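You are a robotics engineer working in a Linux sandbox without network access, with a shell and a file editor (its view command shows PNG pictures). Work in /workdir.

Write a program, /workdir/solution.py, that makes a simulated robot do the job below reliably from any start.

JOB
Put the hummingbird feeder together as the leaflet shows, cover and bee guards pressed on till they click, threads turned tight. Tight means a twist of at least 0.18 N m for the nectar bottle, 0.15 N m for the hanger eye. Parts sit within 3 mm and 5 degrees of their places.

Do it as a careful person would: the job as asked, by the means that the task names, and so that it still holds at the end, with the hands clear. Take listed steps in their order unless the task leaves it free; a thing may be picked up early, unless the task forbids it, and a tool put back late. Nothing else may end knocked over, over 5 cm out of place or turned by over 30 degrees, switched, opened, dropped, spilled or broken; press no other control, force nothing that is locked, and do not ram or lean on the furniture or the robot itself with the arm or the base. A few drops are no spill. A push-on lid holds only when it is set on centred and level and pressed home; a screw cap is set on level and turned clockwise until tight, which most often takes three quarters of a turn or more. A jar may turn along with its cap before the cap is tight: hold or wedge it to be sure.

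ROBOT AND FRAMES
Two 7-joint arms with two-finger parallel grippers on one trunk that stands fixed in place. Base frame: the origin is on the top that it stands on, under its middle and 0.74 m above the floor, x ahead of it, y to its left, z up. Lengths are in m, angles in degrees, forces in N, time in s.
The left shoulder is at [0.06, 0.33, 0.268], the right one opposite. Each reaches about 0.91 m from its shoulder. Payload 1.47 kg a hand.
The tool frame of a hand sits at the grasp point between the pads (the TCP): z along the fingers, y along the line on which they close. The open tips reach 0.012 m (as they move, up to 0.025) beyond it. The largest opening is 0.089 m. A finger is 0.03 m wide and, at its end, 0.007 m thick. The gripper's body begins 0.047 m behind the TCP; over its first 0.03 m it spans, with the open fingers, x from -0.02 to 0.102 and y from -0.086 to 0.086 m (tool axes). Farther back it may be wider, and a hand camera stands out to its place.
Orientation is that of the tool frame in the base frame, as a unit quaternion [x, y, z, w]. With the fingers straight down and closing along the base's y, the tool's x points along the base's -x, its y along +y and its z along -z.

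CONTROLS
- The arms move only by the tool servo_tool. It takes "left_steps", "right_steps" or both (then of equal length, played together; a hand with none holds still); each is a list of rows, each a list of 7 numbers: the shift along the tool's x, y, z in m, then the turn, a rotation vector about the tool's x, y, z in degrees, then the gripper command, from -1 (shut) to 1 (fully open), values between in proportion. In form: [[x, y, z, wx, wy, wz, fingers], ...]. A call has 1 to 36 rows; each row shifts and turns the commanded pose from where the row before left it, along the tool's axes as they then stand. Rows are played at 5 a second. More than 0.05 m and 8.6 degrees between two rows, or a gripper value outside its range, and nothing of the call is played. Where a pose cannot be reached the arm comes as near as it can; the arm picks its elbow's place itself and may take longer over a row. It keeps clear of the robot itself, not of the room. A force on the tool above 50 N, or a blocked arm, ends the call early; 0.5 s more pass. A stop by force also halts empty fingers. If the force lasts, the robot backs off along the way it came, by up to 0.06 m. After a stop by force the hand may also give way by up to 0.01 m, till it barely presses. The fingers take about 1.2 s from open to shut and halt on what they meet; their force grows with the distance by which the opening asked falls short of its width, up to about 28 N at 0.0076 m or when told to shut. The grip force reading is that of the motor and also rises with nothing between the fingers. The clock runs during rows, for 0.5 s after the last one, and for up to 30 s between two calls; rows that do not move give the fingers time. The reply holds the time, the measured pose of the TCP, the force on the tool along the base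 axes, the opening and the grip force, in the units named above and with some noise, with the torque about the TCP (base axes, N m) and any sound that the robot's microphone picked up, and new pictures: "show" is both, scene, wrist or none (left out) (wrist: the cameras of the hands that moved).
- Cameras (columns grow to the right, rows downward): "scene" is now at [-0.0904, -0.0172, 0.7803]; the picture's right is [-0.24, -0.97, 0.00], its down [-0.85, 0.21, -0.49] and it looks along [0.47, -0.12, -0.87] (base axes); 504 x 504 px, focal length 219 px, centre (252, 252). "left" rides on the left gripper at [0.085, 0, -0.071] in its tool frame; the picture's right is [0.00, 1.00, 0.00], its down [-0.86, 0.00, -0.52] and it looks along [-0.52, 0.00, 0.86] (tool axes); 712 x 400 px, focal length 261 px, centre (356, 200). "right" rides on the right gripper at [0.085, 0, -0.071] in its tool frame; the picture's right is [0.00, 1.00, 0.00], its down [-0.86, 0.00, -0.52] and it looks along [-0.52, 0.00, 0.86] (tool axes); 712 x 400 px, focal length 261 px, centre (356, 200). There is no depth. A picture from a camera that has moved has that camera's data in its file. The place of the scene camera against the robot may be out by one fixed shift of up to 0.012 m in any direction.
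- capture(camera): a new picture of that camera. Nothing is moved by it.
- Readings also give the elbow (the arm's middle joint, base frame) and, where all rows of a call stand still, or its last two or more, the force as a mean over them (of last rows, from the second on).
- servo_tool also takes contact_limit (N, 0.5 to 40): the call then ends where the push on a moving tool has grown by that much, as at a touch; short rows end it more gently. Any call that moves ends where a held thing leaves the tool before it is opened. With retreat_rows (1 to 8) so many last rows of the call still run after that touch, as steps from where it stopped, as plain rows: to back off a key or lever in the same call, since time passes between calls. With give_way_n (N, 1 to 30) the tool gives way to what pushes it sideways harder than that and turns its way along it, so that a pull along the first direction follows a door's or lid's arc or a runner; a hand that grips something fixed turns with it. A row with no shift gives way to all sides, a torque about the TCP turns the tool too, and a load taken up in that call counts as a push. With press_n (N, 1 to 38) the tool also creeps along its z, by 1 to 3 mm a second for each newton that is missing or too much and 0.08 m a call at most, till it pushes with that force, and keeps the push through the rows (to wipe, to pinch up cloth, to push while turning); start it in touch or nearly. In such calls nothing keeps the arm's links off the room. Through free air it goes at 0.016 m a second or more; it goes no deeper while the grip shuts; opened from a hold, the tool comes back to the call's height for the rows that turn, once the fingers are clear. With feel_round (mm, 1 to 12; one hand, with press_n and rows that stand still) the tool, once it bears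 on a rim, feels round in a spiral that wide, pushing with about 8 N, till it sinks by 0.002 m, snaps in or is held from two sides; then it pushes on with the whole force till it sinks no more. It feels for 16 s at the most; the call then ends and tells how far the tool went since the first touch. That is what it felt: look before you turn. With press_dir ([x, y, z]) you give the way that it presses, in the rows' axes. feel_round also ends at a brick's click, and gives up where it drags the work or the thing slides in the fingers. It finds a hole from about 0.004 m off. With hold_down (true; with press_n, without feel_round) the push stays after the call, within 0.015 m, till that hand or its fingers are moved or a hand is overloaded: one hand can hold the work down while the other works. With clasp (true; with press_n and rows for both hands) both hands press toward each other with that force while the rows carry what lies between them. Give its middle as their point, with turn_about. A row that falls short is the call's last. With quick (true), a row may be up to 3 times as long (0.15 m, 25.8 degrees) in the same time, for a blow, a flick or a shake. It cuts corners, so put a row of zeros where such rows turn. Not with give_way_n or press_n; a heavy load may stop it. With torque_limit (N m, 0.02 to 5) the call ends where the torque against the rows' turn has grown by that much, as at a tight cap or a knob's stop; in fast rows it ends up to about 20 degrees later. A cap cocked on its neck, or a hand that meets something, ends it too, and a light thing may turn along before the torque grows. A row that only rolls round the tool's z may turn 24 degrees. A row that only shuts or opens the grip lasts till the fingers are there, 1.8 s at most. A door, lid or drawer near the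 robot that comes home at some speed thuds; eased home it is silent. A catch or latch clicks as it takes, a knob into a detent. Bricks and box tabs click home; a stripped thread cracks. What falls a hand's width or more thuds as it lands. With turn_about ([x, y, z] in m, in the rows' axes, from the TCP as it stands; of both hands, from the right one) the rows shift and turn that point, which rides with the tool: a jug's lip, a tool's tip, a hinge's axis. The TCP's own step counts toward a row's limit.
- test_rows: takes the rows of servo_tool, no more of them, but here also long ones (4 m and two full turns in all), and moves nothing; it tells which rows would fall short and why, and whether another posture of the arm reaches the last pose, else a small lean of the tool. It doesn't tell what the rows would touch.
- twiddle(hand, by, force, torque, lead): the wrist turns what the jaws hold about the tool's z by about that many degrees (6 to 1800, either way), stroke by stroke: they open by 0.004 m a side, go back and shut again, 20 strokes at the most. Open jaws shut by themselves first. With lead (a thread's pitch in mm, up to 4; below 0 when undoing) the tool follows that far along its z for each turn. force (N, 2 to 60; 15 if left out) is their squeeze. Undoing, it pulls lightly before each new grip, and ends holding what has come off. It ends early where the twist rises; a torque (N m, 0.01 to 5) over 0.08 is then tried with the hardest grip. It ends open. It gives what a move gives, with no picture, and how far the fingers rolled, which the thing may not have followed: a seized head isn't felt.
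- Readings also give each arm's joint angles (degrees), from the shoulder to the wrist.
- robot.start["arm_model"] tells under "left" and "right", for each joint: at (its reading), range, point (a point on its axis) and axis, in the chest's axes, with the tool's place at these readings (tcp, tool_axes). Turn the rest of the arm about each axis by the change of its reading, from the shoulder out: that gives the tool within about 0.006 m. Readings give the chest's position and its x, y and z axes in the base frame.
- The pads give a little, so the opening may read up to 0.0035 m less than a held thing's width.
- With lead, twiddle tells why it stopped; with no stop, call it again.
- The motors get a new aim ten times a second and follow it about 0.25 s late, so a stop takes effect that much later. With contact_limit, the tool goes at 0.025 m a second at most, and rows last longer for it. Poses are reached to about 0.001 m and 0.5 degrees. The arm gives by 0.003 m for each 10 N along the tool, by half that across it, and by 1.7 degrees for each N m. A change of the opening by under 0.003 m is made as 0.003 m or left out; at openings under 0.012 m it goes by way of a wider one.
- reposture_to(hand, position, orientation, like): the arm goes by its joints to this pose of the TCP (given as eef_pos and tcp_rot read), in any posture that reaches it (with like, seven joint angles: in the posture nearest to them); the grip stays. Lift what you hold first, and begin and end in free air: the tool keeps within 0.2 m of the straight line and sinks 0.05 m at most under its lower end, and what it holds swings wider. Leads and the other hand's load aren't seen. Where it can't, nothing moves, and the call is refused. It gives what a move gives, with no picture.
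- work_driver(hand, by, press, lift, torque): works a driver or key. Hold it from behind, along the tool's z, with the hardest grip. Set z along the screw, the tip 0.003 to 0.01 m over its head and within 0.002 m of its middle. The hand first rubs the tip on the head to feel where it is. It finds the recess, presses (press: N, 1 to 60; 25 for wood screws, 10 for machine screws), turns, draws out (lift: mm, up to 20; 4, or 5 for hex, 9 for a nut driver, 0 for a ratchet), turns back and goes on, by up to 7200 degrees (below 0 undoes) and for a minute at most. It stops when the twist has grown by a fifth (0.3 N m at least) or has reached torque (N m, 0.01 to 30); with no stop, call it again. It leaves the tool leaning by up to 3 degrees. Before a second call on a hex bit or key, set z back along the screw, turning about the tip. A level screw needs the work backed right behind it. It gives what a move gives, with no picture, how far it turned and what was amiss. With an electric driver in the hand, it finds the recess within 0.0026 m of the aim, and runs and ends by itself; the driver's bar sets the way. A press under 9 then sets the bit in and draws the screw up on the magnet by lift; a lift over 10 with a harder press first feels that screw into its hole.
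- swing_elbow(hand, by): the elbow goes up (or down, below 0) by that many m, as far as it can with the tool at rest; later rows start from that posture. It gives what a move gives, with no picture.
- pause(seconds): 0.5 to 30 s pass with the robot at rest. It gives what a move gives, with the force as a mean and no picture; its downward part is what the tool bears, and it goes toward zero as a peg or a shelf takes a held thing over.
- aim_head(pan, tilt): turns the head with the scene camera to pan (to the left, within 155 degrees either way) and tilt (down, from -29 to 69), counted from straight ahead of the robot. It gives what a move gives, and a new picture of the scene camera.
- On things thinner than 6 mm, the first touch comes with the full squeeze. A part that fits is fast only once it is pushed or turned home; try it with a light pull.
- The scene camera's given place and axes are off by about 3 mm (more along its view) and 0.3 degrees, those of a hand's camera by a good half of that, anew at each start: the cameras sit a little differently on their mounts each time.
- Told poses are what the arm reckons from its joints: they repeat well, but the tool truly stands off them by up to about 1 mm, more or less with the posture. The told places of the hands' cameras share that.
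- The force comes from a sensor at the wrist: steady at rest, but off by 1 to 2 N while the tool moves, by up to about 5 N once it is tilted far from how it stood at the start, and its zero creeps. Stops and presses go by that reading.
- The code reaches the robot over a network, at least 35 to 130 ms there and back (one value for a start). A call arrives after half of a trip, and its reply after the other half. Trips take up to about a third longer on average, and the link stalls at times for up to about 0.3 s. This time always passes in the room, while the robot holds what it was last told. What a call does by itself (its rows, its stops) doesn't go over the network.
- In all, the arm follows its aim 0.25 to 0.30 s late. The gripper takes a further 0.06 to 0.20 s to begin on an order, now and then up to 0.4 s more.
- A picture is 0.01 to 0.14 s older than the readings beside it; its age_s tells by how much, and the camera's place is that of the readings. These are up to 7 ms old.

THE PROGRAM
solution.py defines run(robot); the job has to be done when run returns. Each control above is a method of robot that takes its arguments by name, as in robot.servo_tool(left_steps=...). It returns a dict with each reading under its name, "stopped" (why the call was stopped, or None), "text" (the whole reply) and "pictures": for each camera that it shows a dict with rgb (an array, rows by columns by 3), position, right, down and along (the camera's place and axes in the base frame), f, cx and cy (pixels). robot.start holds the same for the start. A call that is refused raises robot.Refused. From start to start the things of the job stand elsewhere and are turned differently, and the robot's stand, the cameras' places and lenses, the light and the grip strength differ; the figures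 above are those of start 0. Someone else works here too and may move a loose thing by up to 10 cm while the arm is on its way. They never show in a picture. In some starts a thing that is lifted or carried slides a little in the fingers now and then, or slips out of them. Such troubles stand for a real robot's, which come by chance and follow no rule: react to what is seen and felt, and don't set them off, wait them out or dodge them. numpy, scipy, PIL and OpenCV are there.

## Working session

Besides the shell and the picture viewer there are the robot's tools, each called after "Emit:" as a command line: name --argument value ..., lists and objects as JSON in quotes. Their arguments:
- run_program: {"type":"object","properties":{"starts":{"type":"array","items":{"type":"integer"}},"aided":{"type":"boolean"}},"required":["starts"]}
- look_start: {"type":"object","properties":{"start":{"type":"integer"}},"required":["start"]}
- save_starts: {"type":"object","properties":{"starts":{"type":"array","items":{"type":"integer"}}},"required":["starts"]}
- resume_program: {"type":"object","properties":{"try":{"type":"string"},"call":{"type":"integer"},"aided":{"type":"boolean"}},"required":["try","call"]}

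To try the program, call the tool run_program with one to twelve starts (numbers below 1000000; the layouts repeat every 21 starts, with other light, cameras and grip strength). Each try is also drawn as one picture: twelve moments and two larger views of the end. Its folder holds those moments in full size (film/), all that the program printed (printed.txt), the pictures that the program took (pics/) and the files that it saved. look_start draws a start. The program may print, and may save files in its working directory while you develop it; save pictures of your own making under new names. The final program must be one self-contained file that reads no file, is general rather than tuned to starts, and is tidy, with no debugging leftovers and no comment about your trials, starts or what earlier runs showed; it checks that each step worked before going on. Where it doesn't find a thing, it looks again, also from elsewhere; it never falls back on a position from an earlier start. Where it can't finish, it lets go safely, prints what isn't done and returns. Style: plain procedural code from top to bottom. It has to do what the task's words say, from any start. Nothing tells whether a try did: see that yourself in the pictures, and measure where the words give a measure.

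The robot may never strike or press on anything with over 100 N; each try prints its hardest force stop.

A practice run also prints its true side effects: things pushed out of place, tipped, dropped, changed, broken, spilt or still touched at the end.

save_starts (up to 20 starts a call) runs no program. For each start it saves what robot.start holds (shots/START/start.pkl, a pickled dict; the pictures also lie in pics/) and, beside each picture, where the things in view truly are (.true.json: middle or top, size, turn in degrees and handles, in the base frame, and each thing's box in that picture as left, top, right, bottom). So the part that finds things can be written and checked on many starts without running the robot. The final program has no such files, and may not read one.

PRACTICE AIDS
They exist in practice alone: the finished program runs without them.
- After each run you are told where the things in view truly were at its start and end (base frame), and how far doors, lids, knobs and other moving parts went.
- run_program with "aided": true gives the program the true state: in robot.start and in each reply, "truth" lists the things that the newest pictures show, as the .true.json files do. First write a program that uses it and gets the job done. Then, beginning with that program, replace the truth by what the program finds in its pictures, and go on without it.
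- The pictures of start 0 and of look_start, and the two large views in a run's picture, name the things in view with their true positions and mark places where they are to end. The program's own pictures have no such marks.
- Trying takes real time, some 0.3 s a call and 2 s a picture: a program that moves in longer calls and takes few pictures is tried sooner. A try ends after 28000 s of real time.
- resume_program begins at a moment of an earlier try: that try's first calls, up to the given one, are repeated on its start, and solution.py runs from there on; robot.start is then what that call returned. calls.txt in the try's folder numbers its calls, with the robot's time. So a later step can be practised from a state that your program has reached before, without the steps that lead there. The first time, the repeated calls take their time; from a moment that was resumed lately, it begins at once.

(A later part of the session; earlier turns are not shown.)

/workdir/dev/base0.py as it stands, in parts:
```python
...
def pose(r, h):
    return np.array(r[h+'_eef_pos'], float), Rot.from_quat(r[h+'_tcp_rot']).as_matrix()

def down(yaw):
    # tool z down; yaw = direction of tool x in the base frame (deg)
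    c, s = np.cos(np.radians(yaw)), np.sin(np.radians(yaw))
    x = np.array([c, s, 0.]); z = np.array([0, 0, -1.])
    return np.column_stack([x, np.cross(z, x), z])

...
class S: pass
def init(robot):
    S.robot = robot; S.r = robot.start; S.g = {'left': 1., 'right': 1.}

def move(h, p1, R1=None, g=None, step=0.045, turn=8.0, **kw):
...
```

View /workdir/tmp/a.png

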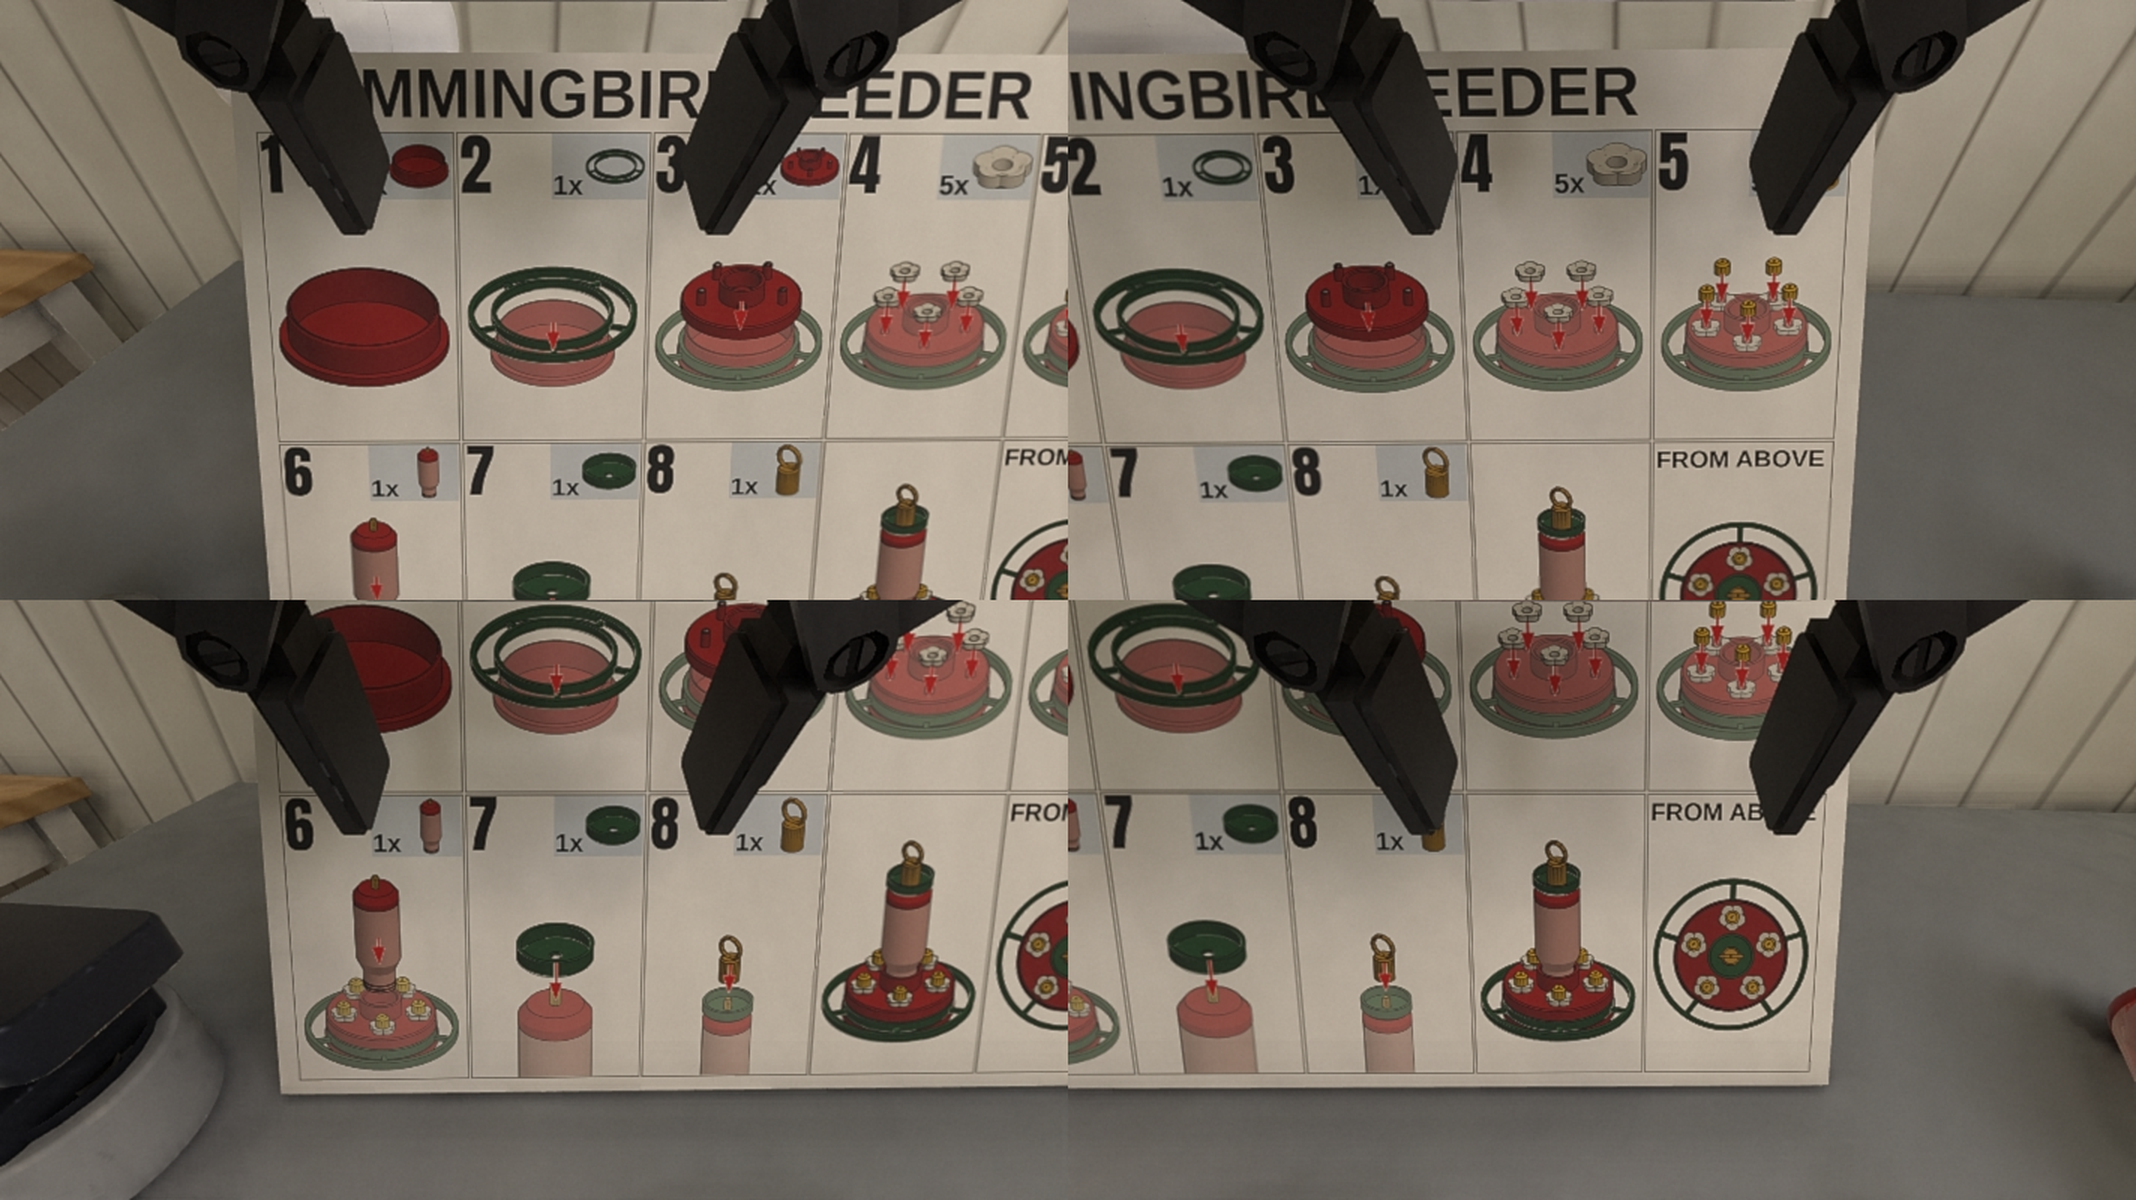

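View /workdir/runs/004_start0/film.png

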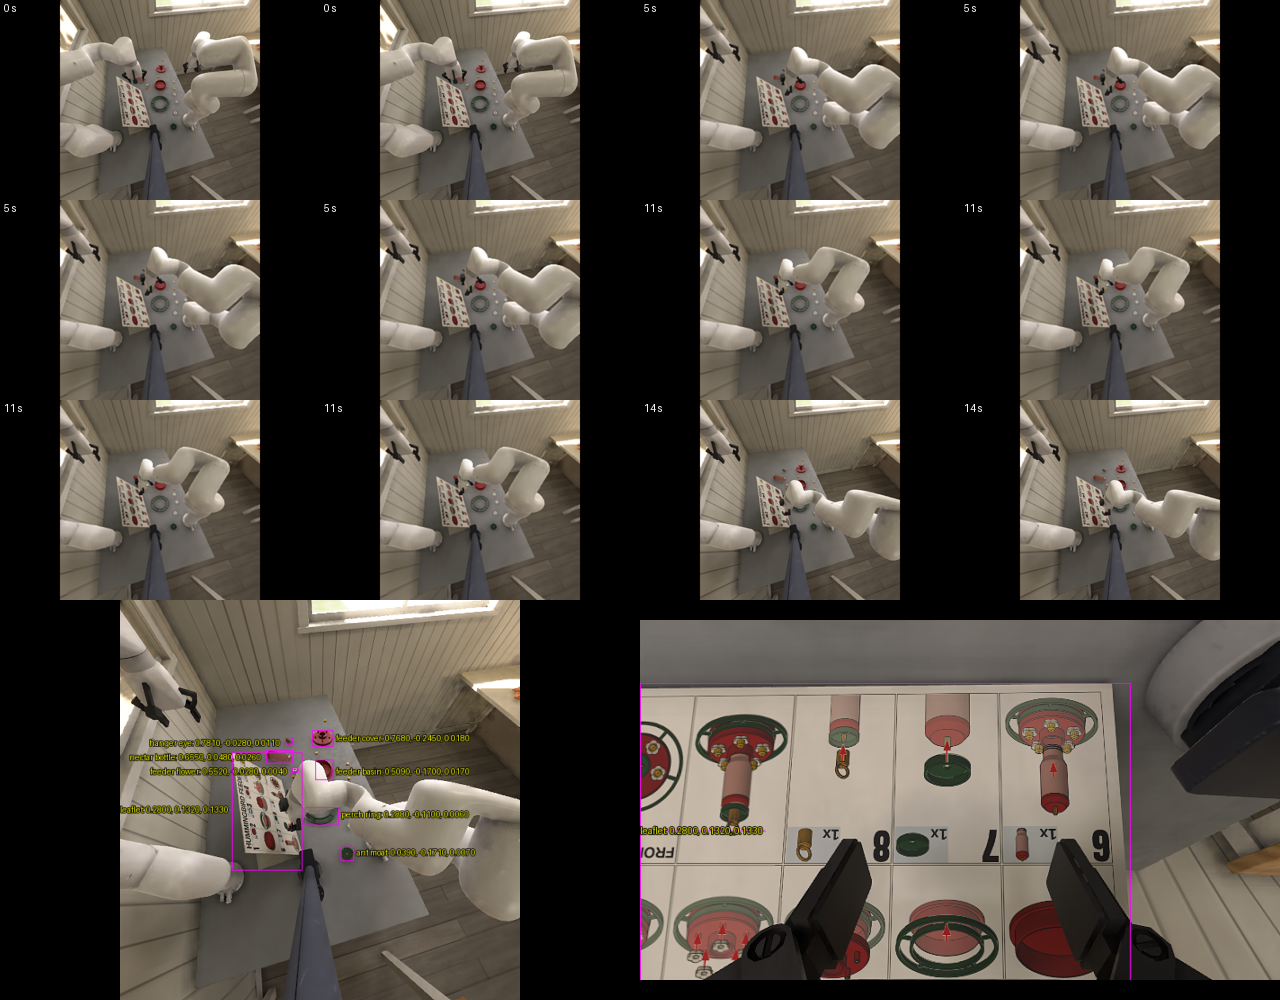

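```bash
cd /workdir
cd dev; cat > kin_test.py <<'EOF'
import pickle, numpy as np
from scipy.spatial.transform import Rotation as Rot
np.set_printoptions(precision=4, suppress=True)
def zero_model(m):
    q=np.radians(m['at']); P=np.array(m['point']); A=np.array(m['axis']); A/=np.linalg.norm(A,axis=1)[:,None]
    tcp=np.array(m['tcp']); T=np.array(m['tool_axes']).T
    for i in range(7):
        R=Rot.from_rotvec(-q[i]*A[i]).as_matrix()
        P[i+1:]=(P[i+1:]-P[i])@R.T+P[i]; A[i+1:]=A[i+1:]@R.T; tcp=R@(tcp-P[i])+P[i]; T=R@T
    return P,A,tcp,T
for s in [0,1]:
    st=pickle.load(open(f'../shots/{s}/start.pkl','rb'))
    for h in ['left','right']:
        P,A,tcp,T=zero_model(st['arm_model'][h]); print(h); print(np.hstack([P,A])); print(tcp); print(T)
for s in range(21):
    st=pickle.load(open(f'../shots/{s}/start.pkl','rb'))
    print(s, st['left_joint angles'], st['right_joint angles'])
EOF
python3 kin_test.py
```

```text
left
[[ 0.06    0.33    0.      0.      0.     -1.    ]
 [ 0.06    0.33    0.      0.0001  1.      0.    ]
 [ 0.06    0.33    0.293  -0.      0.     -1.    ]
 [ 0.1126  0.33    0.2931 -0.0001  1.     -0.    ]
 [ 0.0351  0.33    0.6355  0.      0.     -1.    ]
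 [ 0.0351  0.33    0.6355 -0.0002  1.      0.    ]
 [-0.0409  0.33    0.7325 -0.0001  0.0001 -1.    ]]
[-0.041   0.3301  0.8823]
[[-1.      0.0002  0.0001]
 [-0.0002 -1.     -0.0001]
 [ 0.0001 -0.0001  1.    ]]
right
[[ 0.06   -0.33    0.      0.      0.      1.    ]
 [ 0.06   -0.33    0.     -0.      1.      0.    ]
 [ 0.06   -0.33    0.293  -0.     -0.      1.    ]
 [ 0.1126 -0.3301  0.293  -0.      1.      0.    ]
 [ 0.0351 -0.33    0.6355 -0.0001  0.      1.    ]
 [ 0.0351 -0.33    0.6355 -0.0002  1.     -0.    ]
 [-0.0409 -0.3301  0.7324 -0.0001  0.      1.    ]]
[-0.041  -0.3301  0.8822]
[[-1.      0.0001 -0.0001]
 [-0.0001 -1.      0.    ]
 [-0.0001  0.      1.    ]]
left
[[ 0.06    0.33    0.      0.      0.     -1.    ]
 [ 0.06    0.33    0.      0.      1.      0.    ]
 [ 0.06    0.33    0.293  -0.0001 -0.     -1.    ]
 [ 0.1125  0.33    0.293   0.0001  1.      0.    ]
 [ 0.035   0.33    0.6355 -0.0001  0.0001 -1.    ]
 [ 0.035   0.33    0.6355  0.0001  1.      0.    ]
 [-0.041   0.33    0.7325 -0.0002  0.0001 -1.    ]]
[-0.041   0.33    0.8823]
[[-1.     -0.0001  0.0002]
 [ 0.0001 -1.     -0.0001]
 [ 0.0002 -0.0001  1.    ]]
right
[[ 0.06   -0.33    0.      0.      0.      1.    ]
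 [ 0.06   -0.33    0.      0.      1.      0.    ]
 [ 0.0599 -0.33    0.293  -0.0001  0.      1.    ]
 [ 0.1124 -0.3301  0.293   0.0001  1.      0.0001]
 [ 0.0348 -0.33    0.6356 -0.0001 -0.0001  1.    ]
 [ 0.0348 -0.33    0.6356  0.0001  1.      0.0001]
 [-0.0412 -0.3301  0.7326 -0.     -0.0001  1.    ]]
[-0.0413 -0.3301  0.8824]
[[-1.     -0.0001 -0.    ]
 [ 0.0001 -1.     -0.0001]
 [-0.     -0.0001  1.    ]]
0 [40.2, -8.4, 0.6, 117.4, 0.1, 71.0, -139.3] [-60.7, -25.5, 41.2, 132.6, 17.7, 68.1, 150.7]
1 [42.0, -7.6, -13.9, 122.7, -2.0, 64.7, -150.9] [-73.5, 50.3, 99.3, 107.0, -49.5, 86.1, -144.6]
2 [69.2, -49.5, -37.4, 125.8, -27.7, 96.3, -140.5] [42.2, 1.8, 5.3, 102.4, -0.1, 75.8, -132.4]
3 [23.0, 17.0, 17.6, 83.7, -5.1, 80.1, -139.2] [-61.9, -24.1, 25.5, 122.4, 10.3, 79.8, 139.8]
4 [69.5, -35.0, -43.3, 132.7, -24.0, 75.6, -141.9] [95.6, -33.3, -58.9, 122.8, -28.9, 77.5, -131.9]
5 [36.1, -11.8, 2.4, 119.8, 0.5, 72.0, -141.7] [91.7, -35.3, -61.4, 117.8, -30.8, 82.2, -139.9]
6 [26.5, 7.5, 13.0, 99.7, -1.7, 72.9, -140.0] [-56.4, -35.6, 28.7, 127.6, 16.4, 84.8, 146.1]
7 [50.1, -19.8, -13.3, 122.6, -4.6, 76.8, -141.4] [62.3, -39.6, -35.6, 127.1, -22.0, 87.0, -145.5]
8 [54.1, -48.4, -30.6, 129.2, -22.5, 94.6, -149.2] [13.7, 16.9, 25.0, 92.0, -7.4, 72.7, -140.1]
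9 [-35.8, -24.5, 17.6, 123.0, 7.3, 80.6, 159.2] [40.2, 16.0, 4.3, 94.7, -1.3, 69.3, -135.2]
10 [-41.3, -25.4, 10.7, 125.9, 4.7, 79.2, 147.5] [40.2, 15.4, 4.2, 91.6, -1.2, 73.1, -135.3]
11 [27.7, 7.7, 11.6, 101.9, -1.6, 70.6, -140.1] [-64.7, -23.7, 30.6, 126.8, 12.2, 74.4, 140.3]
12 [-41.5, -27.4, 21.0, 122.4, 9.6, 83.5, 156.2] [27.4, 8.7, 12.9, 99.3, -2.0, 72.3, -139.2]
13 [47.9, -13.0, -20.5, 119.0, -4.7, 73.2, -150.8] [66.2, -19.7, -37.9, 123.5, -12.5, 72.7, -146.2]
14 [35.6, -11.3, 3.1, 119.3, 0.7, 71.9, -141.5] [-66.3, -15.7, 44.6, 109.5, 11.1, 81.9, 155.7]
15 [35.6, 10.4, 5.7, 89.1, -1.1, 80.6, -138.6] [-61.2, -27.4, 30.5, 128.5, 13.9, 75.9, 143.0]
16 [40.3, -8.8, 0.3, 112.9, 0.0, 75.9, -139.3] [-71.3, -15.4, 6.5, 116.4, 1.8, 79.0, 114.6]
17 [70.4, -33.4, -43.4, 131.1, -23.0, 75.7, -141.9] [57.4, -25.2, -20.1, 120.8, -8.6, 83.1, -139.9]
18 [43.2, -13.2, -4.7, 119.0, -1.1, 74.1, -141.0] [63.7, -34.7, -36.3, 125.1, -19.7, 84.4, -145.4]
19 [43.5, -19.9, -7.8, 117.5, -2.7, 82.3, -143.6] [85.1, -41.6, -56.9, 120.6, -34.0, 86.0, -141.2]
20 [36.1, -11.8, 2.4, 117.4, 0.5, 74.5, -141.7] [76.4, -52.1, -57.2, 124.8, -41.5, 90.0, -147.4]
```

```bash
cd /workdir; cat > dev/ortho.py <<'EOF'
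import numpy as np, cv2, json, pickle
def loadpic(base):
    c=json.load(open(base+'.json')); c={k:(np.array(v) if isinstance(v,list) else v) for k,v in c.items()}
    c['rgb']=cv2.imread(base+'.png')[:,:,::-1].copy(); return c
def proj(c,P):
    d=np.asarray(P,float)-c['position']; z=d@np.array(c['along'])
    return np.stack([c['cx']+c['f']*(d@np.array(c['right']))/z, c['cy']+c['f']*(d@np.array(c['down']))/z],-1)
def ortho(c,x0,x1,y0,y1,res,z=0):
    xs=np.arange(x1,x0,-res); ys=np.arange(y1,y0,-res)
    X,Y=np.meshgrid(xs,ys,indexing='ij'); uv=proj(c,np.stack([X,Y,0*X+z],-1)).astype(np.float32)-0.5
    return cv2.remap(c['rgb'],uv[...,0],uv[...,1],cv2.INTER_CUBIC)
EOF
python3 -c "
import sys; sys.path.insert(0,'dev')
from ortho import *
M=np.zeros((3*420,7*300,3),np.uint8)
for s in range(21):
    c=loadpic(f'shots/{s}/pics/000_scene')
    o=ortho(c,-0.7,1.4,-1.0,0.8,0.006)
    o=cv2.resize(o,(300,350))
    for x,y in [(0,0),(0.06,0.33),(0.06,-0.33)]:
        cv2.circle(o,(int((0.8-y)/0.006),int((1.4-x)/0.006)),3,(0,255,255),-1)
    cv2.putText(o,str(s),(5,25),0,0.8,(255,255,0),2)
    M[(s//7)*350:(s//7)*350+350,(s%7)*300:(s%7)*300+300]=o
cv2.imwrite('tmp/a.png',M[:1050,:,::-1])
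"
```

```text
(no output)
```

View /workdir/tmp/a.png

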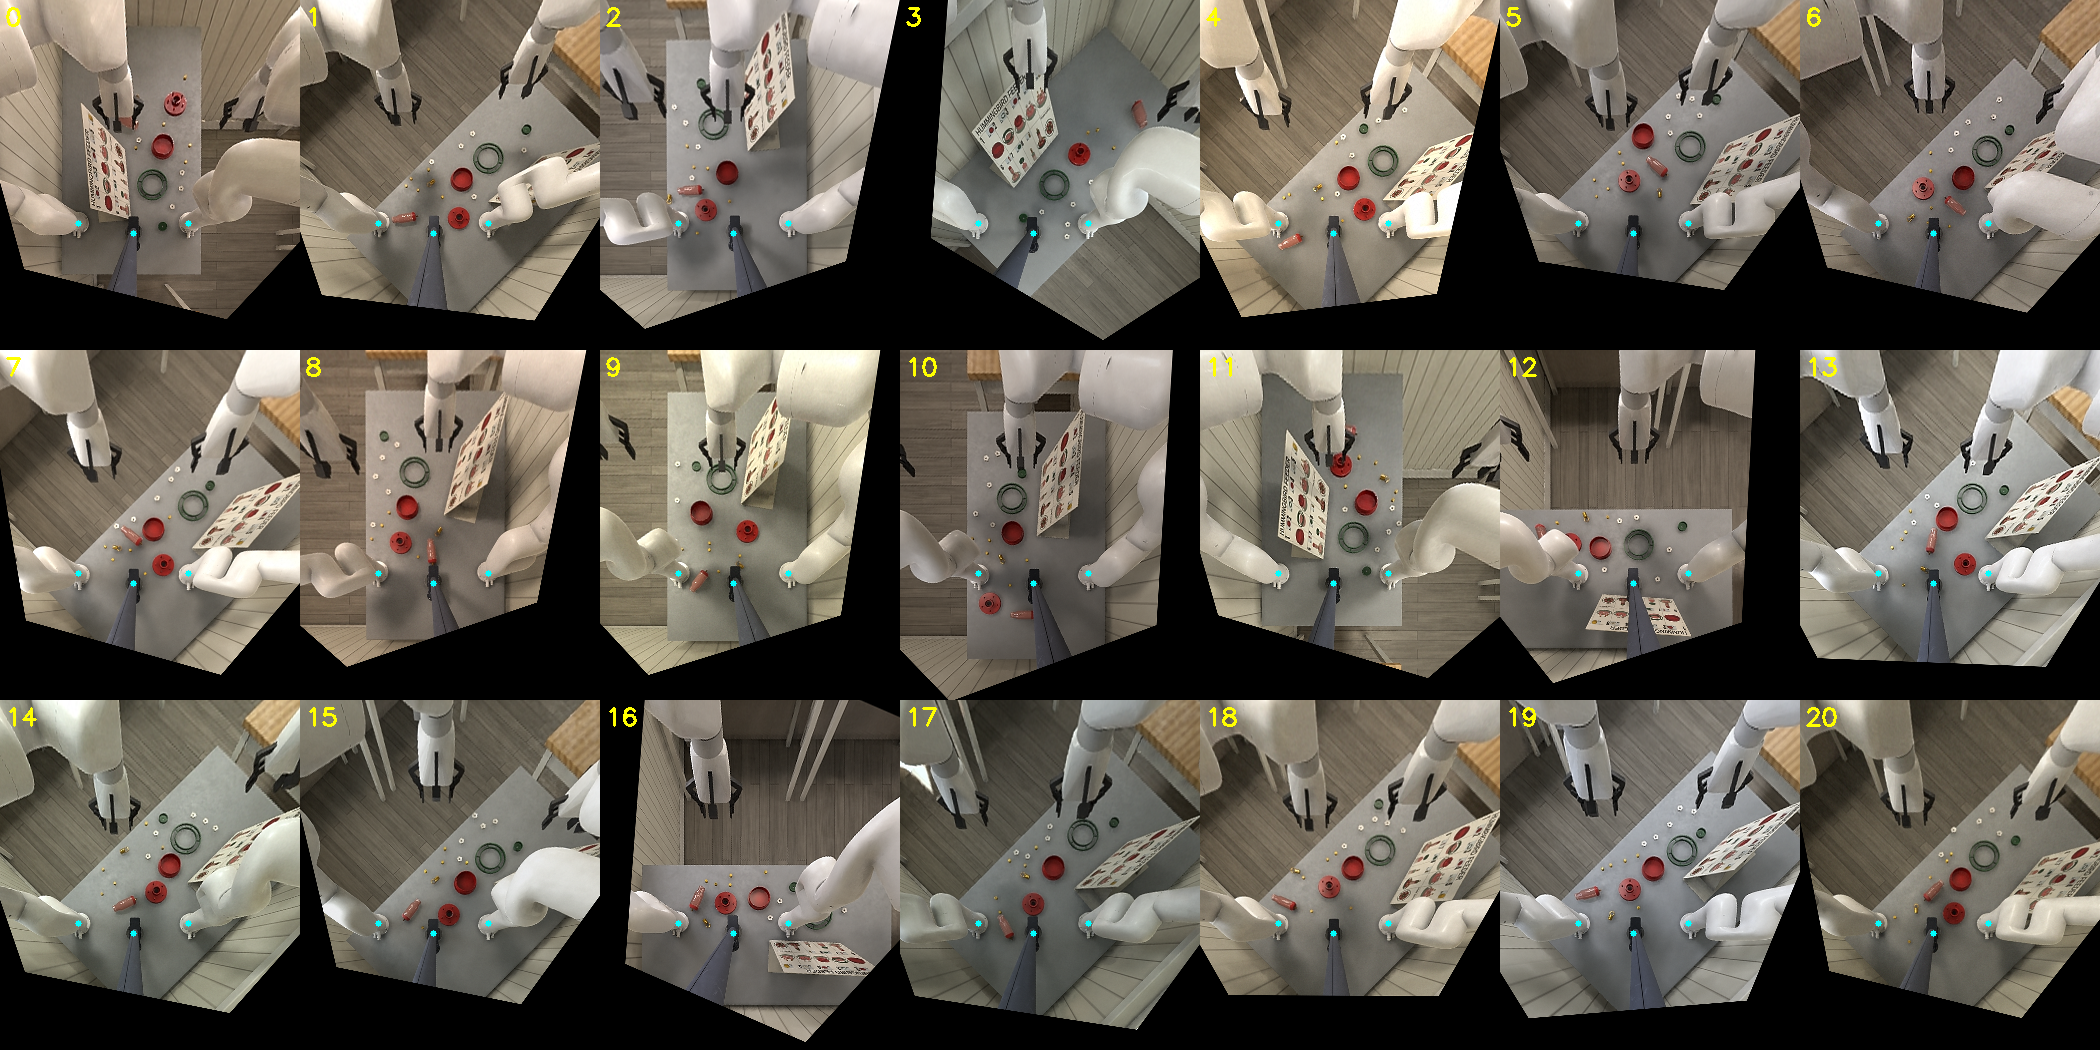

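```bash
cd /workdir/dev; cat > kin.py <<'EOF'

# ---------------------------------------------------------------- arm kinematics

SHOULDER = {'left': np.array([0.06, 0.33, 0.268]), 'right': np.array([0.06, -0.33, 0.268])}
SIGN = {'left': np.array([-1, 1, -1, 1, -1, 1, 1.]), 'right': np.ones(7)}
Q_MIN = np.radians([-175, -116, -175, -3, -175, -95, -175])
Q_MAX = np.radians([175, 118, 175, 181, 175, 178, 175])
JOINT_AXIS = np.array([[0, 0, 1], [0, 1, 0], [0, 0, 1], [0, 1, 0], [0, 0, 1], [0, 1, 0], [0, 0, -1.]])
JOINT_STEP = np.array([[0, 0, 0], [0, 0, 0], [0, 0, 0], [0.0525, 0, 0.293], [-0.0775, 0, 0.3425], [0, 0, 0],
                       [-0.076, 0, 0.097]])
FLANGE_TO_TCP = 0.1498
TOOL_FLIP = np.diag([-1., -1, 1])


def turn_about_axis(axis, angle):
    """Rotation matrices about a coordinate axis (0, 1, 2) for an array of angles in radians."""
    angle = np.asarray(angle, float)
    i, j = (axis + 1) % 3, (axis + 2) % 3
    R = np.zeros(angle.shape + (3, 3))
    R[..., axis, axis] = 1
    R[..., i, i] = R[..., j, j] = np.cos(angle)
    R[..., j, i] = np.sin(angle)
    R[..., i, j] = -R[..., j, i]
    return R


def link_frames(hand, q):
    """Origins (n, 8, 3) and axes (n, 8, 3, 3) of the seven links and the tool for postures q (n, 7)."""
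    q = np.atleast_2d(q) * SIGN[hand]
    P, R = np.zeros((len(q), 8, 3)), np.zeros((len(q), 8, 3, 3))
    p, r = SHOULDER[hand], np.eye(3)
    for j in range(7):
        p = p + r @ JOINT_STEP[j]
        k = int(np.abs(JOINT_AXIS[j]).argmax())
        r = r @ turn_about_axis(k, q[:, j] * JOINT_AXIS[j, k])
        P[:, j], R[:, j] = p, r
    P[:, 7], R[:, 7] = p + r[:, :, 2] * FLANGE_TO_TCP, r @ TOOL_FLIP
    return P, R


def postures_for(hand, p, R, step=3.0):
    """All postures that put the tool at (p, R), sampled along the last joint."""
    q7 = np.radians(np.arange(-174, 174.01, step))
    R6 = R @ TOOL_FLIP @ turn_about_axis(2, q7)
    w = p - R[:, 2] * FLANGE_TO_TCP - R6 @ JOINT_STEP[6] - SHOULDER[hand]
    a, b = JOINT_STEP[3], JOINT_STEP[4]
    la, lb, d = np.linalg.norm(a), np.linalg.norm(b), np.linalg.norm(w, axis=1)
    cosine = (d * d - la * la - lb * lb) / (2 * la * lb)
    ok = np.abs(cosine) < 1
    q7, R6, w, d = q7[ok], R6[ok], w[ok], d[ok]
    q4 = np.arccos(cosine[ok]) + np.arctan2(a[0], a[2]) - np.arctan2(b[0], b[2])
    R4 = turn_about_axis(1, q4)
    w5 = np.einsum('nji,j->ni', R4, a) + b
    w6 = np.einsum('nji,nj->ni', R6, w)
    sine = -w6[:, 1] / w5[:, 0]
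    ok = np.abs(sine) < 1
    found = []
    for q5 in (np.arcsin(sine[ok]), np.pi - np.arcsin(sine[ok])):
        q6 = np.arctan2(w5[ok, 0] * np.cos(q5), w5[ok, 2]) - np.arctan2(w6[ok, 0], w6[ok, 2])
        R3 = R6[ok] @ (R4[ok] @ turn_about_axis(2, q5) @ turn_about_axis(1, q6)).transpose(0, 2, 1)
        for s in (1, -1):
            q2 = s * np.arccos(np.clip(R3[:, 2, 2], -1, 1))
            q1 = np.arctan2(s * R3[:, 1, 2], s * R3[:, 0, 2])
            q3 = np.arctan2(s * R3[:, 2, 1], -s * R3[:, 2, 0])
            found.append(np.column_stack([q1, q2, q3, q4[ok], q5, q6, q7[ok]]))
    q = np.vstack(found) * SIGN[hand]
    q = (q - Q_MIN) % (2 * np.pi) + Q_MIN
    return q[(q < Q_MAX).all(axis=1)]
EOF
cat > t.py <<'EOF'
exec(open('base0.py').read()); exec(open('kin.py').read())
import pickle
np.set_printoptions(precision=3,suppress=True,linewidth=150)
for s in range(3):
    st=pickle.load(open(f'../shots/{s}/start.pkl','rb'))
    for h in ['left','right']:
        q=np.radians(st[h+'_joint angles']); P,R=link_frames(h,q); p,Rt=pose(st,h)
        t0=time.time(); Q=postures_for(h,p,Rt); t1=time.time()
        PP,RR=link_frames(h,Q)
        print((P[0,7]-p)*1000, np.abs(R[0,7]-Rt).max(), len(Q), np.abs(PP[:,7]-p).max(), np.abs(RR[:,7]-Rt).max(), np.degrees(np.abs(Q-q).max(1).min()), t1-t0)
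EOF
python3 t.py
```

```text
[-0.226 -0.173 -0.107] 0.0010647649110326076 144 7.216449660063518e-16 1.2969309783730513e-15 10.4254612263877 0.0005424022674560547
[-0.228 -0.411  0.105] 0.8563507495843649 152 8.049116928532385e-16 2.0907754694210468e-15 77.91024577832553 0.0003294944763183594
[ 0.117  0.042 -0.327] 0.00047760341854840834 129 3.3306690738754696e-16 1.2578967888335007e-15 7.374690964210292 0.00031113624572753906
[-0.208 -0.354 -0.582] 0.9445272995628472 116 3.3306690738754696e-16 1.1577052734273635e-15 58.270451207514235 0.0002803802490234375
[-0.154 -0.049 -0.075] 0.00036158697286307786 216 3.3306690738754696e-16 1.276446339544941e-15 0.6862023428885677 0.0003254413604736328
[0.45  0.077 0.385] 1.089273553013817 124 2.6645352591003757e-15 5.075367209839143e-15 168.1615088603519 0.00024509429931640625
```

```bash
cd /workdir/dev; python3 - <<'EOF'
s=open('kin.py').read()
s=s.replace("np.array([-1, 1, -1, 1, -1, 1, 1.])","np.array([-1, 1, -1, 1, -1, 1, -1.])")
s=s.replace("JOINT_AXIS = np.array([[0, 0, 1], [0, 1, 0], [0, 0, 1], [0, 1, 0], [0, 0, 1], [0, 1, 0], [0, 0, -1.]])","JOINT_AXIS = [2, 1, 2, 1, 2, 1, 2]")
s=s.replace("""        k = int(np.abs(JOINT_AXIS[j]).argmax())
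        r = r @ turn_about_axis(k, q[:, j] * JOINT_AXIS[j, k])""","""        r = r @ turn_about_axis(JOINT_AXIS[j], q[:, j])""")
s=s.replace("R6 = R @ TOOL_FLIP @ turn_about_axis(2, q7)","R6 = R @ TOOL_FLIP @ turn_about_axis(2, -q7)")
open('kin.py','w').write(s)
EOF
python3 t.py
cat > e2.py <<'EOF'
np.set_printoptions(precision=3,suppress=True,linewidth=170)
def qnow(h): return np.radians(S.r[h+'_joint angles'])
def best(h,p,R):
    Q=postures_for(h,p,R,1.0)
    if not len(Q): return None
    c=np.abs(Q[:,2])+0.5*np.abs(Q[:,4])+0.05*np.abs(Q-qnow(h)).sum(1)
    return Q[c.argmin()]
def rep(h,p,R):
    q=best(h,np.array(p,float),R)
    if q is None: print('no ik',p); return False
    q0=qnow(h); t=S.r['t']; t0=time.time()
    try:
        S.r=S.robot.reposture_to(hand=h,position=[float(v) for v in p],orientation=Rot.from_matrix(R).as_quat().tolist(),like=np.degrees(q).tolist())
    except S.robot.Refused as e:
        print('refused',p,np.degrees(q),e); return False
    print('rep dq',np.degrees(q-q0).round(0),'dist %.3f'%np.linalg.norm(link_frames(h,q0)[0][0,7]-p),'dt %.1f real %.1f'%(S.r['t']-t,time.time()-t0),'err',np.degrees(qnow(h)-q).round(1),(pose(S.r,h)[0]-p)*1000, S.r['stopped'])
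    return True
def truth(r,name):
    return [t for t in r['truth'] if t['name']==name]
def run(robot):
    init(robot)
    print(robot.start['truth'][:2])
    rep('right',[0.45,-0.35,0.42],down(180))
    print(S.r['text'])
    things={'eye':(0.493,0.064,0.022),'flower':(0.461,-0.075,0.008),'guard':(0.381,0.192,0.014),'bottle':(0.171,0.057,0.052),'cover':(0.248,-0.124,0.036),'basin':(0.403,-0.203,0.034)}
    for n,(x,y,z) in things.items():
        az=np.degrees(np.arctan2(y-0.33,x-0.06))
        for yaw,off,hh in [(az+180,0.06,0.045),(az+180,-0.03,0.035),(az+90,0.0,0.035),(az,0.0,0.035)]:
            R=down(yaw); p=np.array([x,y,z+hh])-off*R[:,0]
            if n=='bottle' and yaw!=az+180: continue
            if yaw!=az+180 or off>0: 
                p0,R0=pose(S.r,'left')
                if p0[2]<0.1: move('left',[p0[0],p0[1],0.12])
                if not rep('left',[p[0],p[1],max(0.12,p[2])],R): continue
            move('left',p,R)
            r=robot.capture(camera='left'); print(n,'pic',r['t'] if 't' in r else r.keys())
    p0,R0=pose(S.r,'left'); move('left',[p0[0],p0[1],0.3])
    rep('left',[0.45,0.35,0.4],down(180))
    things={'ring':(0.569,-0.3,0.012),'moat':(0.685,-0.165,0.014)}
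    for n,(x,y,z) in things.items():
        for yaw,off,hh in [(180,0.07,0.1 if n=='ring' else 0.03),(180,0.0,0.03),(180,-0.05,0.03)]:
            R=down(yaw); p=np.array([x,y,z+hh])-off*R[:,0]
            if off>0: rep('right',[p[0],p[1],0.2],R)
            move('right',p,R)
            r=robot.capture(camera='right'); print(n,'pic')
EOF
cat base0.py kin.py e2.py > ../solution.py
```

```text
[-0.226 -0.173 -0.107] 0.0010647649110326076 144 7.216449660063518e-16 1.2969309783730513e-15 10.4254612263877 0.0005464553833007812
[-0.228 -0.411  0.105] 0.0017015145587476197 152 8.049116928532385e-16 2.0907754694210468e-15 1.4220275254449743 0.0003199577331542969
[ 0.117  0.042 -0.327] 0.00047760341854840834 129 3.3306690738754696e-16 1.2578967888335007e-15 7.374690964210292 0.0003337860107421875
[-0.208 -0.354 -0.582] 0.0008891377067951609 116 3.3306690738754696e-16 8.493172145954176e-16 1.0179185976016192 0.00029087066650390625
[-0.154 -0.049 -0.075] 0.00036158697286307786 216 3.3306690738754696e-16 1.276446339544941e-15 0.6862023428885677 0.0003120899200439453
[0.45  0.077 0.385] 0.0011992757549099662 124 2.6645352591003757e-15 5.075367209839143e-15 13.144633716085217 0.00024580955505371094
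```

Emit:
run_program --starts '[14]' --aided true

```text
start 14: the program ran to its end; ended at 124 s after 91 calls; force stops 0; side effects: none; picture: runs/005_start14/film.png
truly, at the start (base frame, m): feeder basin middle [0.403, -0.203, 0.017], turned -141.0 degrees; perch ring middle [0.569, -0.3, 0.006], turned -44.0 degrees; feeder flower middle [0.63, -0.475, 0.004], turned -162.0 degrees; feeder flower middle [0.598, -0.121, 0.004], turned 19.0 degrees; feeder flower middle [0.461, -0.075, 0.004], turned -94.0 degrees; feeder flower middle [0.671, -0.416, 0.004], turned 112.0 degrees; feeder flower middle [0.707, -0.344, 0.004], turned -99.0 degrees; ant moat middle [0.685, -0.165, 0.007], turned 50.0 degrees; feeder cover middle [0.248, -0.124, 0.018], turned -139.0 degrees; bee guard middle [0.514, -0.163, 0.007], turned -121.0 degrees; bee guard middle [0.381, 0.192, 0.007], turned 22.0 degrees; bee guard middle [0.656, -0.064, 0.007], turned -48.0 degrees; bee guard middle [0.299, 0.121, 0.007], turned -140.0 degrees; nectar bottle middle [0.171, 0.057, 0.026], turned 115.0 degrees; hanger eye middle [0.493, 0.064, 0.011], turned 23.0 degrees; leaflet middle [0.389, -0.526, 0.133], turned 135.0 degrees
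truly, at the end (base frame, m): feeder basin middle [0.403, -0.203, 0.017], turned -141.0 degrees; perch ring middle [0.569, -0.3, 0.006], turned -44.0 degrees; feeder flower middle [0.598, -0.121, 0.004], turned 19.0 degrees; feeder flower middle [0.461, -0.075, 0.004], turned -94.0 degrees; feeder flower middle [0.707, -0.344, 0.004], turned -99.0 degrees; ant moat middle [0.685, -0.165, 0.007], turned 50.0 degrees; feeder cover middle [0.248, -0.124, 0.018], turned -139.0 degrees; bee guard middle [0.546, -0.101, 0.007], turned -117.0 degrees; bee guard middle [0.656, -0.064, 0.007], turned -48.0 degrees; nectar bottle middle [0.171, 0.057, 0.026], turned 115.0 degrees; hanger eye middle [0.493, 0.064, 0.011], turned 23.0 degrees; leaflet middle [0.389, -0.526, 0.133], turned 135.0 degrees
 'taken', 'truth', 'pictures'])
rep dq [-55.  20.  57.  -4.  36.  -9. 242.] dist 0.031 dt 5.6 real 3.0 err [ 1.1  0.1 -1.2 -0.1 -0.6  0.2  0.5] [ 0.1  0.4 -0.1] None
guard pic dict_keys(['stopped', 'text', 'taken', 'truth', 'pictures'])
rep dq [ -1.   0.   1.  -0.  -0.   0. -90.] dist 0.001 dt 2.6 real 2.0 err [ 1.4  0.1 -1.5 -0.2 -0.2  0.3 -0.1] [-0.1  0.2  0. ] None
guard pic dict_keys(['stopped', 'text', 'taken', 'truth', 'pictures'])
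rep dq [ 20.   0.  25.  -1.   8.   1. 174.] dist 0.267 dt 4.2 real 3.0 err [-2.2 -0.3  2.5 -0.1  0.5  0.2 -0.3] [-0.499 -0.219  0.2  ] None
bottle pic dict_keys(['stopped', 'text', 'taken', 'truth', 'pictures'])
bottle pic dict_keys(['stopped', 'text', 'taken', 'truth', 'pictures'])
rep dq [ 34.  58. -38. -59.  -6.   4.   6.] dist 0.287 dt 2.1 real 1.6 err [-0.3  0.   0.4 -0.1 -0.3  0.1  0.2] [-0.055 -0.765  0.3  ] None
cover pic dict_keys(['stopped', 'text', 'taken', 'truth', 'pictures'])
cover pic dict_keys(['stopped', 'text', 'taken', 'truth', 'pictures'])
rep dq [-31.   4.  31.  -7.  -6.   1. -85.] dist 0.030 dt 2.5 real 1.7 err [-1.  -0.1  1.   0.1 -0.4 -0.4  0.4] [ 0.5 -0.5 -0.1] None
cover pic dict_keys(['stopped', 'text', 'taken', 'truth', 'pictures'])
rep dq [  2.  -0.  -2.   0.   0.  -0. -90.] dist 0.001 dt 2.6 real 2.2 err [-1.6  0.1  1.7 -0.2 -0.6  0.   0.5] [ 0.5 -0.7 -0.2] None
cover pic dict_keys(['stopped', 'text', 'taken', 'truth', 'pictures'])
rep dq [  1.  43. -20. -68.  16.  27. 173.] dist 0.228 dt 4.3 real 2.6 err [ 0.4  0.1 -0.6 -0.   0.4 -0.1  0. ] [ 0.031 -0.545  0.   ] None
basin pic dict_keys(['stopped', 'text', 'taken', 'truth', 'pictures'])
basin pic dict_keys(['stopped', 'text', 'taken', 'truth', 'pictures'])
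rep dq [-16.   4.  20. -10. -13.   3. -82.] dist 0.031 dt 2.4 real 1.9 err [ 0.8  0.1 -1.  -0.3  0.8  0.1 -0.7] [ 0.7 -0.5  0.2] None
basin pic dict_keys(['stopped', 'text', 'taken', 'truth', 'pictures'])
rep dq [ -1.   0.   1.  -0.  -1.   0. -90.] dist 0.001 dt 2.6 real 2.2 err [-1.3  0.1  1.9 -0.1 -1.5  0.   1. ] [ 0.1 -0.3 -0.2] None
basin pic dict_keys(['stopped', 'text', 'taken', 'truth', 'pictures'])
rep dq [-73. -51.   8.  49.   5.   2. 173.] dist 0.564 dt 4.2 real 3.0 err [ 0.5 -0.1 -0.4  0.1 -0.1 -0.1  0.3] [-0.2  0.  -0.4] None
rep dq [  12.   38.   -2.   -8.   -8.  -29. -348.] dist 0.295 dt 7.6 real 6.2 err [-2.1  0.1  2.6  0.1 -1.1 -0.1  0.6] [0.  0.4 0.4] None
ring pic
ring pic
ring pic
no ik [np.float64(0.7550000000000001), np.float64(-0.165), 0.2]
moat pic
moat pic
moat pic
```

```bash
cd /workdir; head -c 1500 runs/005_start14/printed.txt; ls runs/005_start14/pics/*.png | tr '\n' ' '; cat > dev/mont.py <<'EOF'
import sys, cv2, numpy as np, os
def mont(files, cols, out, crop=None, scale=1.0, label=True):
    ims=[]
    for f in files:
        im=cv2.imread(f) if isinstance(f,str) else f
        if crop: im=im[crop[1]:crop[3],crop[0]:crop[2]]
        im=cv2.resize(im,None,fx=scale,fy=scale,interpolation=cv2.INTER_CUBIC if scale>1 else cv2.INTER_AREA)
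        if label and isinstance(f,str): cv2.putText(im,os.path.basename(f)[:-4],(3,14),0,0.45,(0,255,255),1)
        ims.append(im)
    h=max(i.shape[0] for i in ims); w=max(i.shape[1] for i in ims); rows=-(-len(ims)//cols)
    M=np.zeros((h*rows,w*cols,3),np.uint8)
    for k,im in enumerate(ims): M[(k//cols)*h:(k//cols)*h+im.shape[0],(k%cols)*w:(k%cols)*w+im.shape[1]]=im
    cv2.imwrite(out,M)
EOF
python3 -c "
import sys,glob; sys.path.insert(0,'dev')
from mont import *
f=sorted(glob.glob('runs/005_start14/pics/*.png'))[3:]
mont(f,6,'tmp/a.png',crop=(156,0,556,400),scale=0.85)
"
```

```text
[{'name': 'feeder basin', 'centre': [0.403, -0.203, 0.017], 'size': [0.134, 0.134, 0.034], 'yaw': -141.0, 'tilt': 0, 'foot_top_z': [0.0, 0.034]}, {'name': 'perch ring', 'centre': [0.569, -0.3, 0.006], 'size': [0.181, 0.181, 0.012], 'yaw': -44.0, 'tilt': 0, 'foot_top_z': [0.0, 0.012]}]
rep dq [ 48.   1. -32.  -9.  -8.  12.  18.] dist 0.120 dt 1.8 real 1.5 err [-0.2 -0.2  0.2  0.2 -0.1 -0.1  0. ] [-0.6 -0.1 -0.2] None
t: 1.8
left_eef_pos: [0.387, 0.0661, 0.2863]
left_tcp_rot: [-0.001, 1.0, -0.001, 0.0]
left_wrist_force: [-0.1, -0.1, 0.0]
left_ft_torque: [0.02, -0.01, 0.0]
left_gripper_width: 0.0888
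left_grasp_force: 0.1
left_joint angles: [35.6, -11.3, 3.1, 119.3, 0.7, 71.9, -141.5]
left_elbow: [0.0538, 0.3312, 0.566]
right_eef_pos: [0.4494, -0.3501, 0.4198]
right_tcp_rot: [0.0, 1.0, -0.002, 0.0]
right_wrist_force: [-0.1, 0.6, -0.2]
right_ft_torque: [-0.08, 0.0, 0.01]
right_gripper_width: 0.0888
right_grasp_force: 0.1
right_joint angles: [-18.6, -14.9, 12.8, 100.4, 3.1, 94.1, 174.0]
right_elbow: [0.039, -0.3109, 0.5641]
chest position: [-0.0, 0.0, 0.2679]
chest axes: [[1.0, 0.0, 0.0], [0.0, 1.0, 0.0], [0.0, 0.0, 1.0]]
head pan, tilt: [-11.3, 59.8]
rep dq [-19.  37.  14. -18. -10. -18. -32.] dist 0.232 dt 1.6 real 1.3 err [ 0.2  0.1 -0.1 -0.1  0.   0.2  0.2] [-0.424 -0.094 -0.6  ] None
eye pic dict_keys(['stopped', 'text', 'taken', 'truth', 'pictures'])
eye pic dict_keys(['stopped', 'text', 'taken', 'truth', 'pictures'])
rep dq [ 27.   4. -28.  -7.   7.   2. 265.] dist 0.030 dt runs/005_start14/pics/000_left.png runs/005_start14/pics/000_right.png runs/005_start14/pics/000_scene.png runs/005_start14/pics/004_left.png runs/005_start14/pics/007_left.png runs/005_start14/pics/012_left.png runs/005_start14/pics/017_left.png runs/005_start14/pics/022_left.png runs/005_start14/pics/024_left.png runs/005_start14/pics/029_left.png runs/005_start14/pics/034_left.png runs/005_start14/pics/039_left.png runs/005_start14/pics/041_left.png runs/005_start14/pics/046_left.png runs/005_start14/pics/051_left.png runs/005_start14/pics/056_left.png runs/005_start14/pics/058_left.png runs/005_start14/pics/063_left.png runs/005_start14/pics/065_left.png runs/005_start14/pics/070_left.png runs/005_start14/pics/075_left.png runs/005_start14/pics/080_left.png runs/005_start14/pics/082_left.png runs/005_start14/pics/087_left.png runs/005_start14/pics/092_left.png runs/005_start14/pics/099_right.png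 runs/005_start14/pics/101_right.png runs/005_start14/pics/103_right.png runs/005_start14/pics/105_right.png runs/005_start14/pics/108_right.png runs/005_start14/pics/110_right.png 
```

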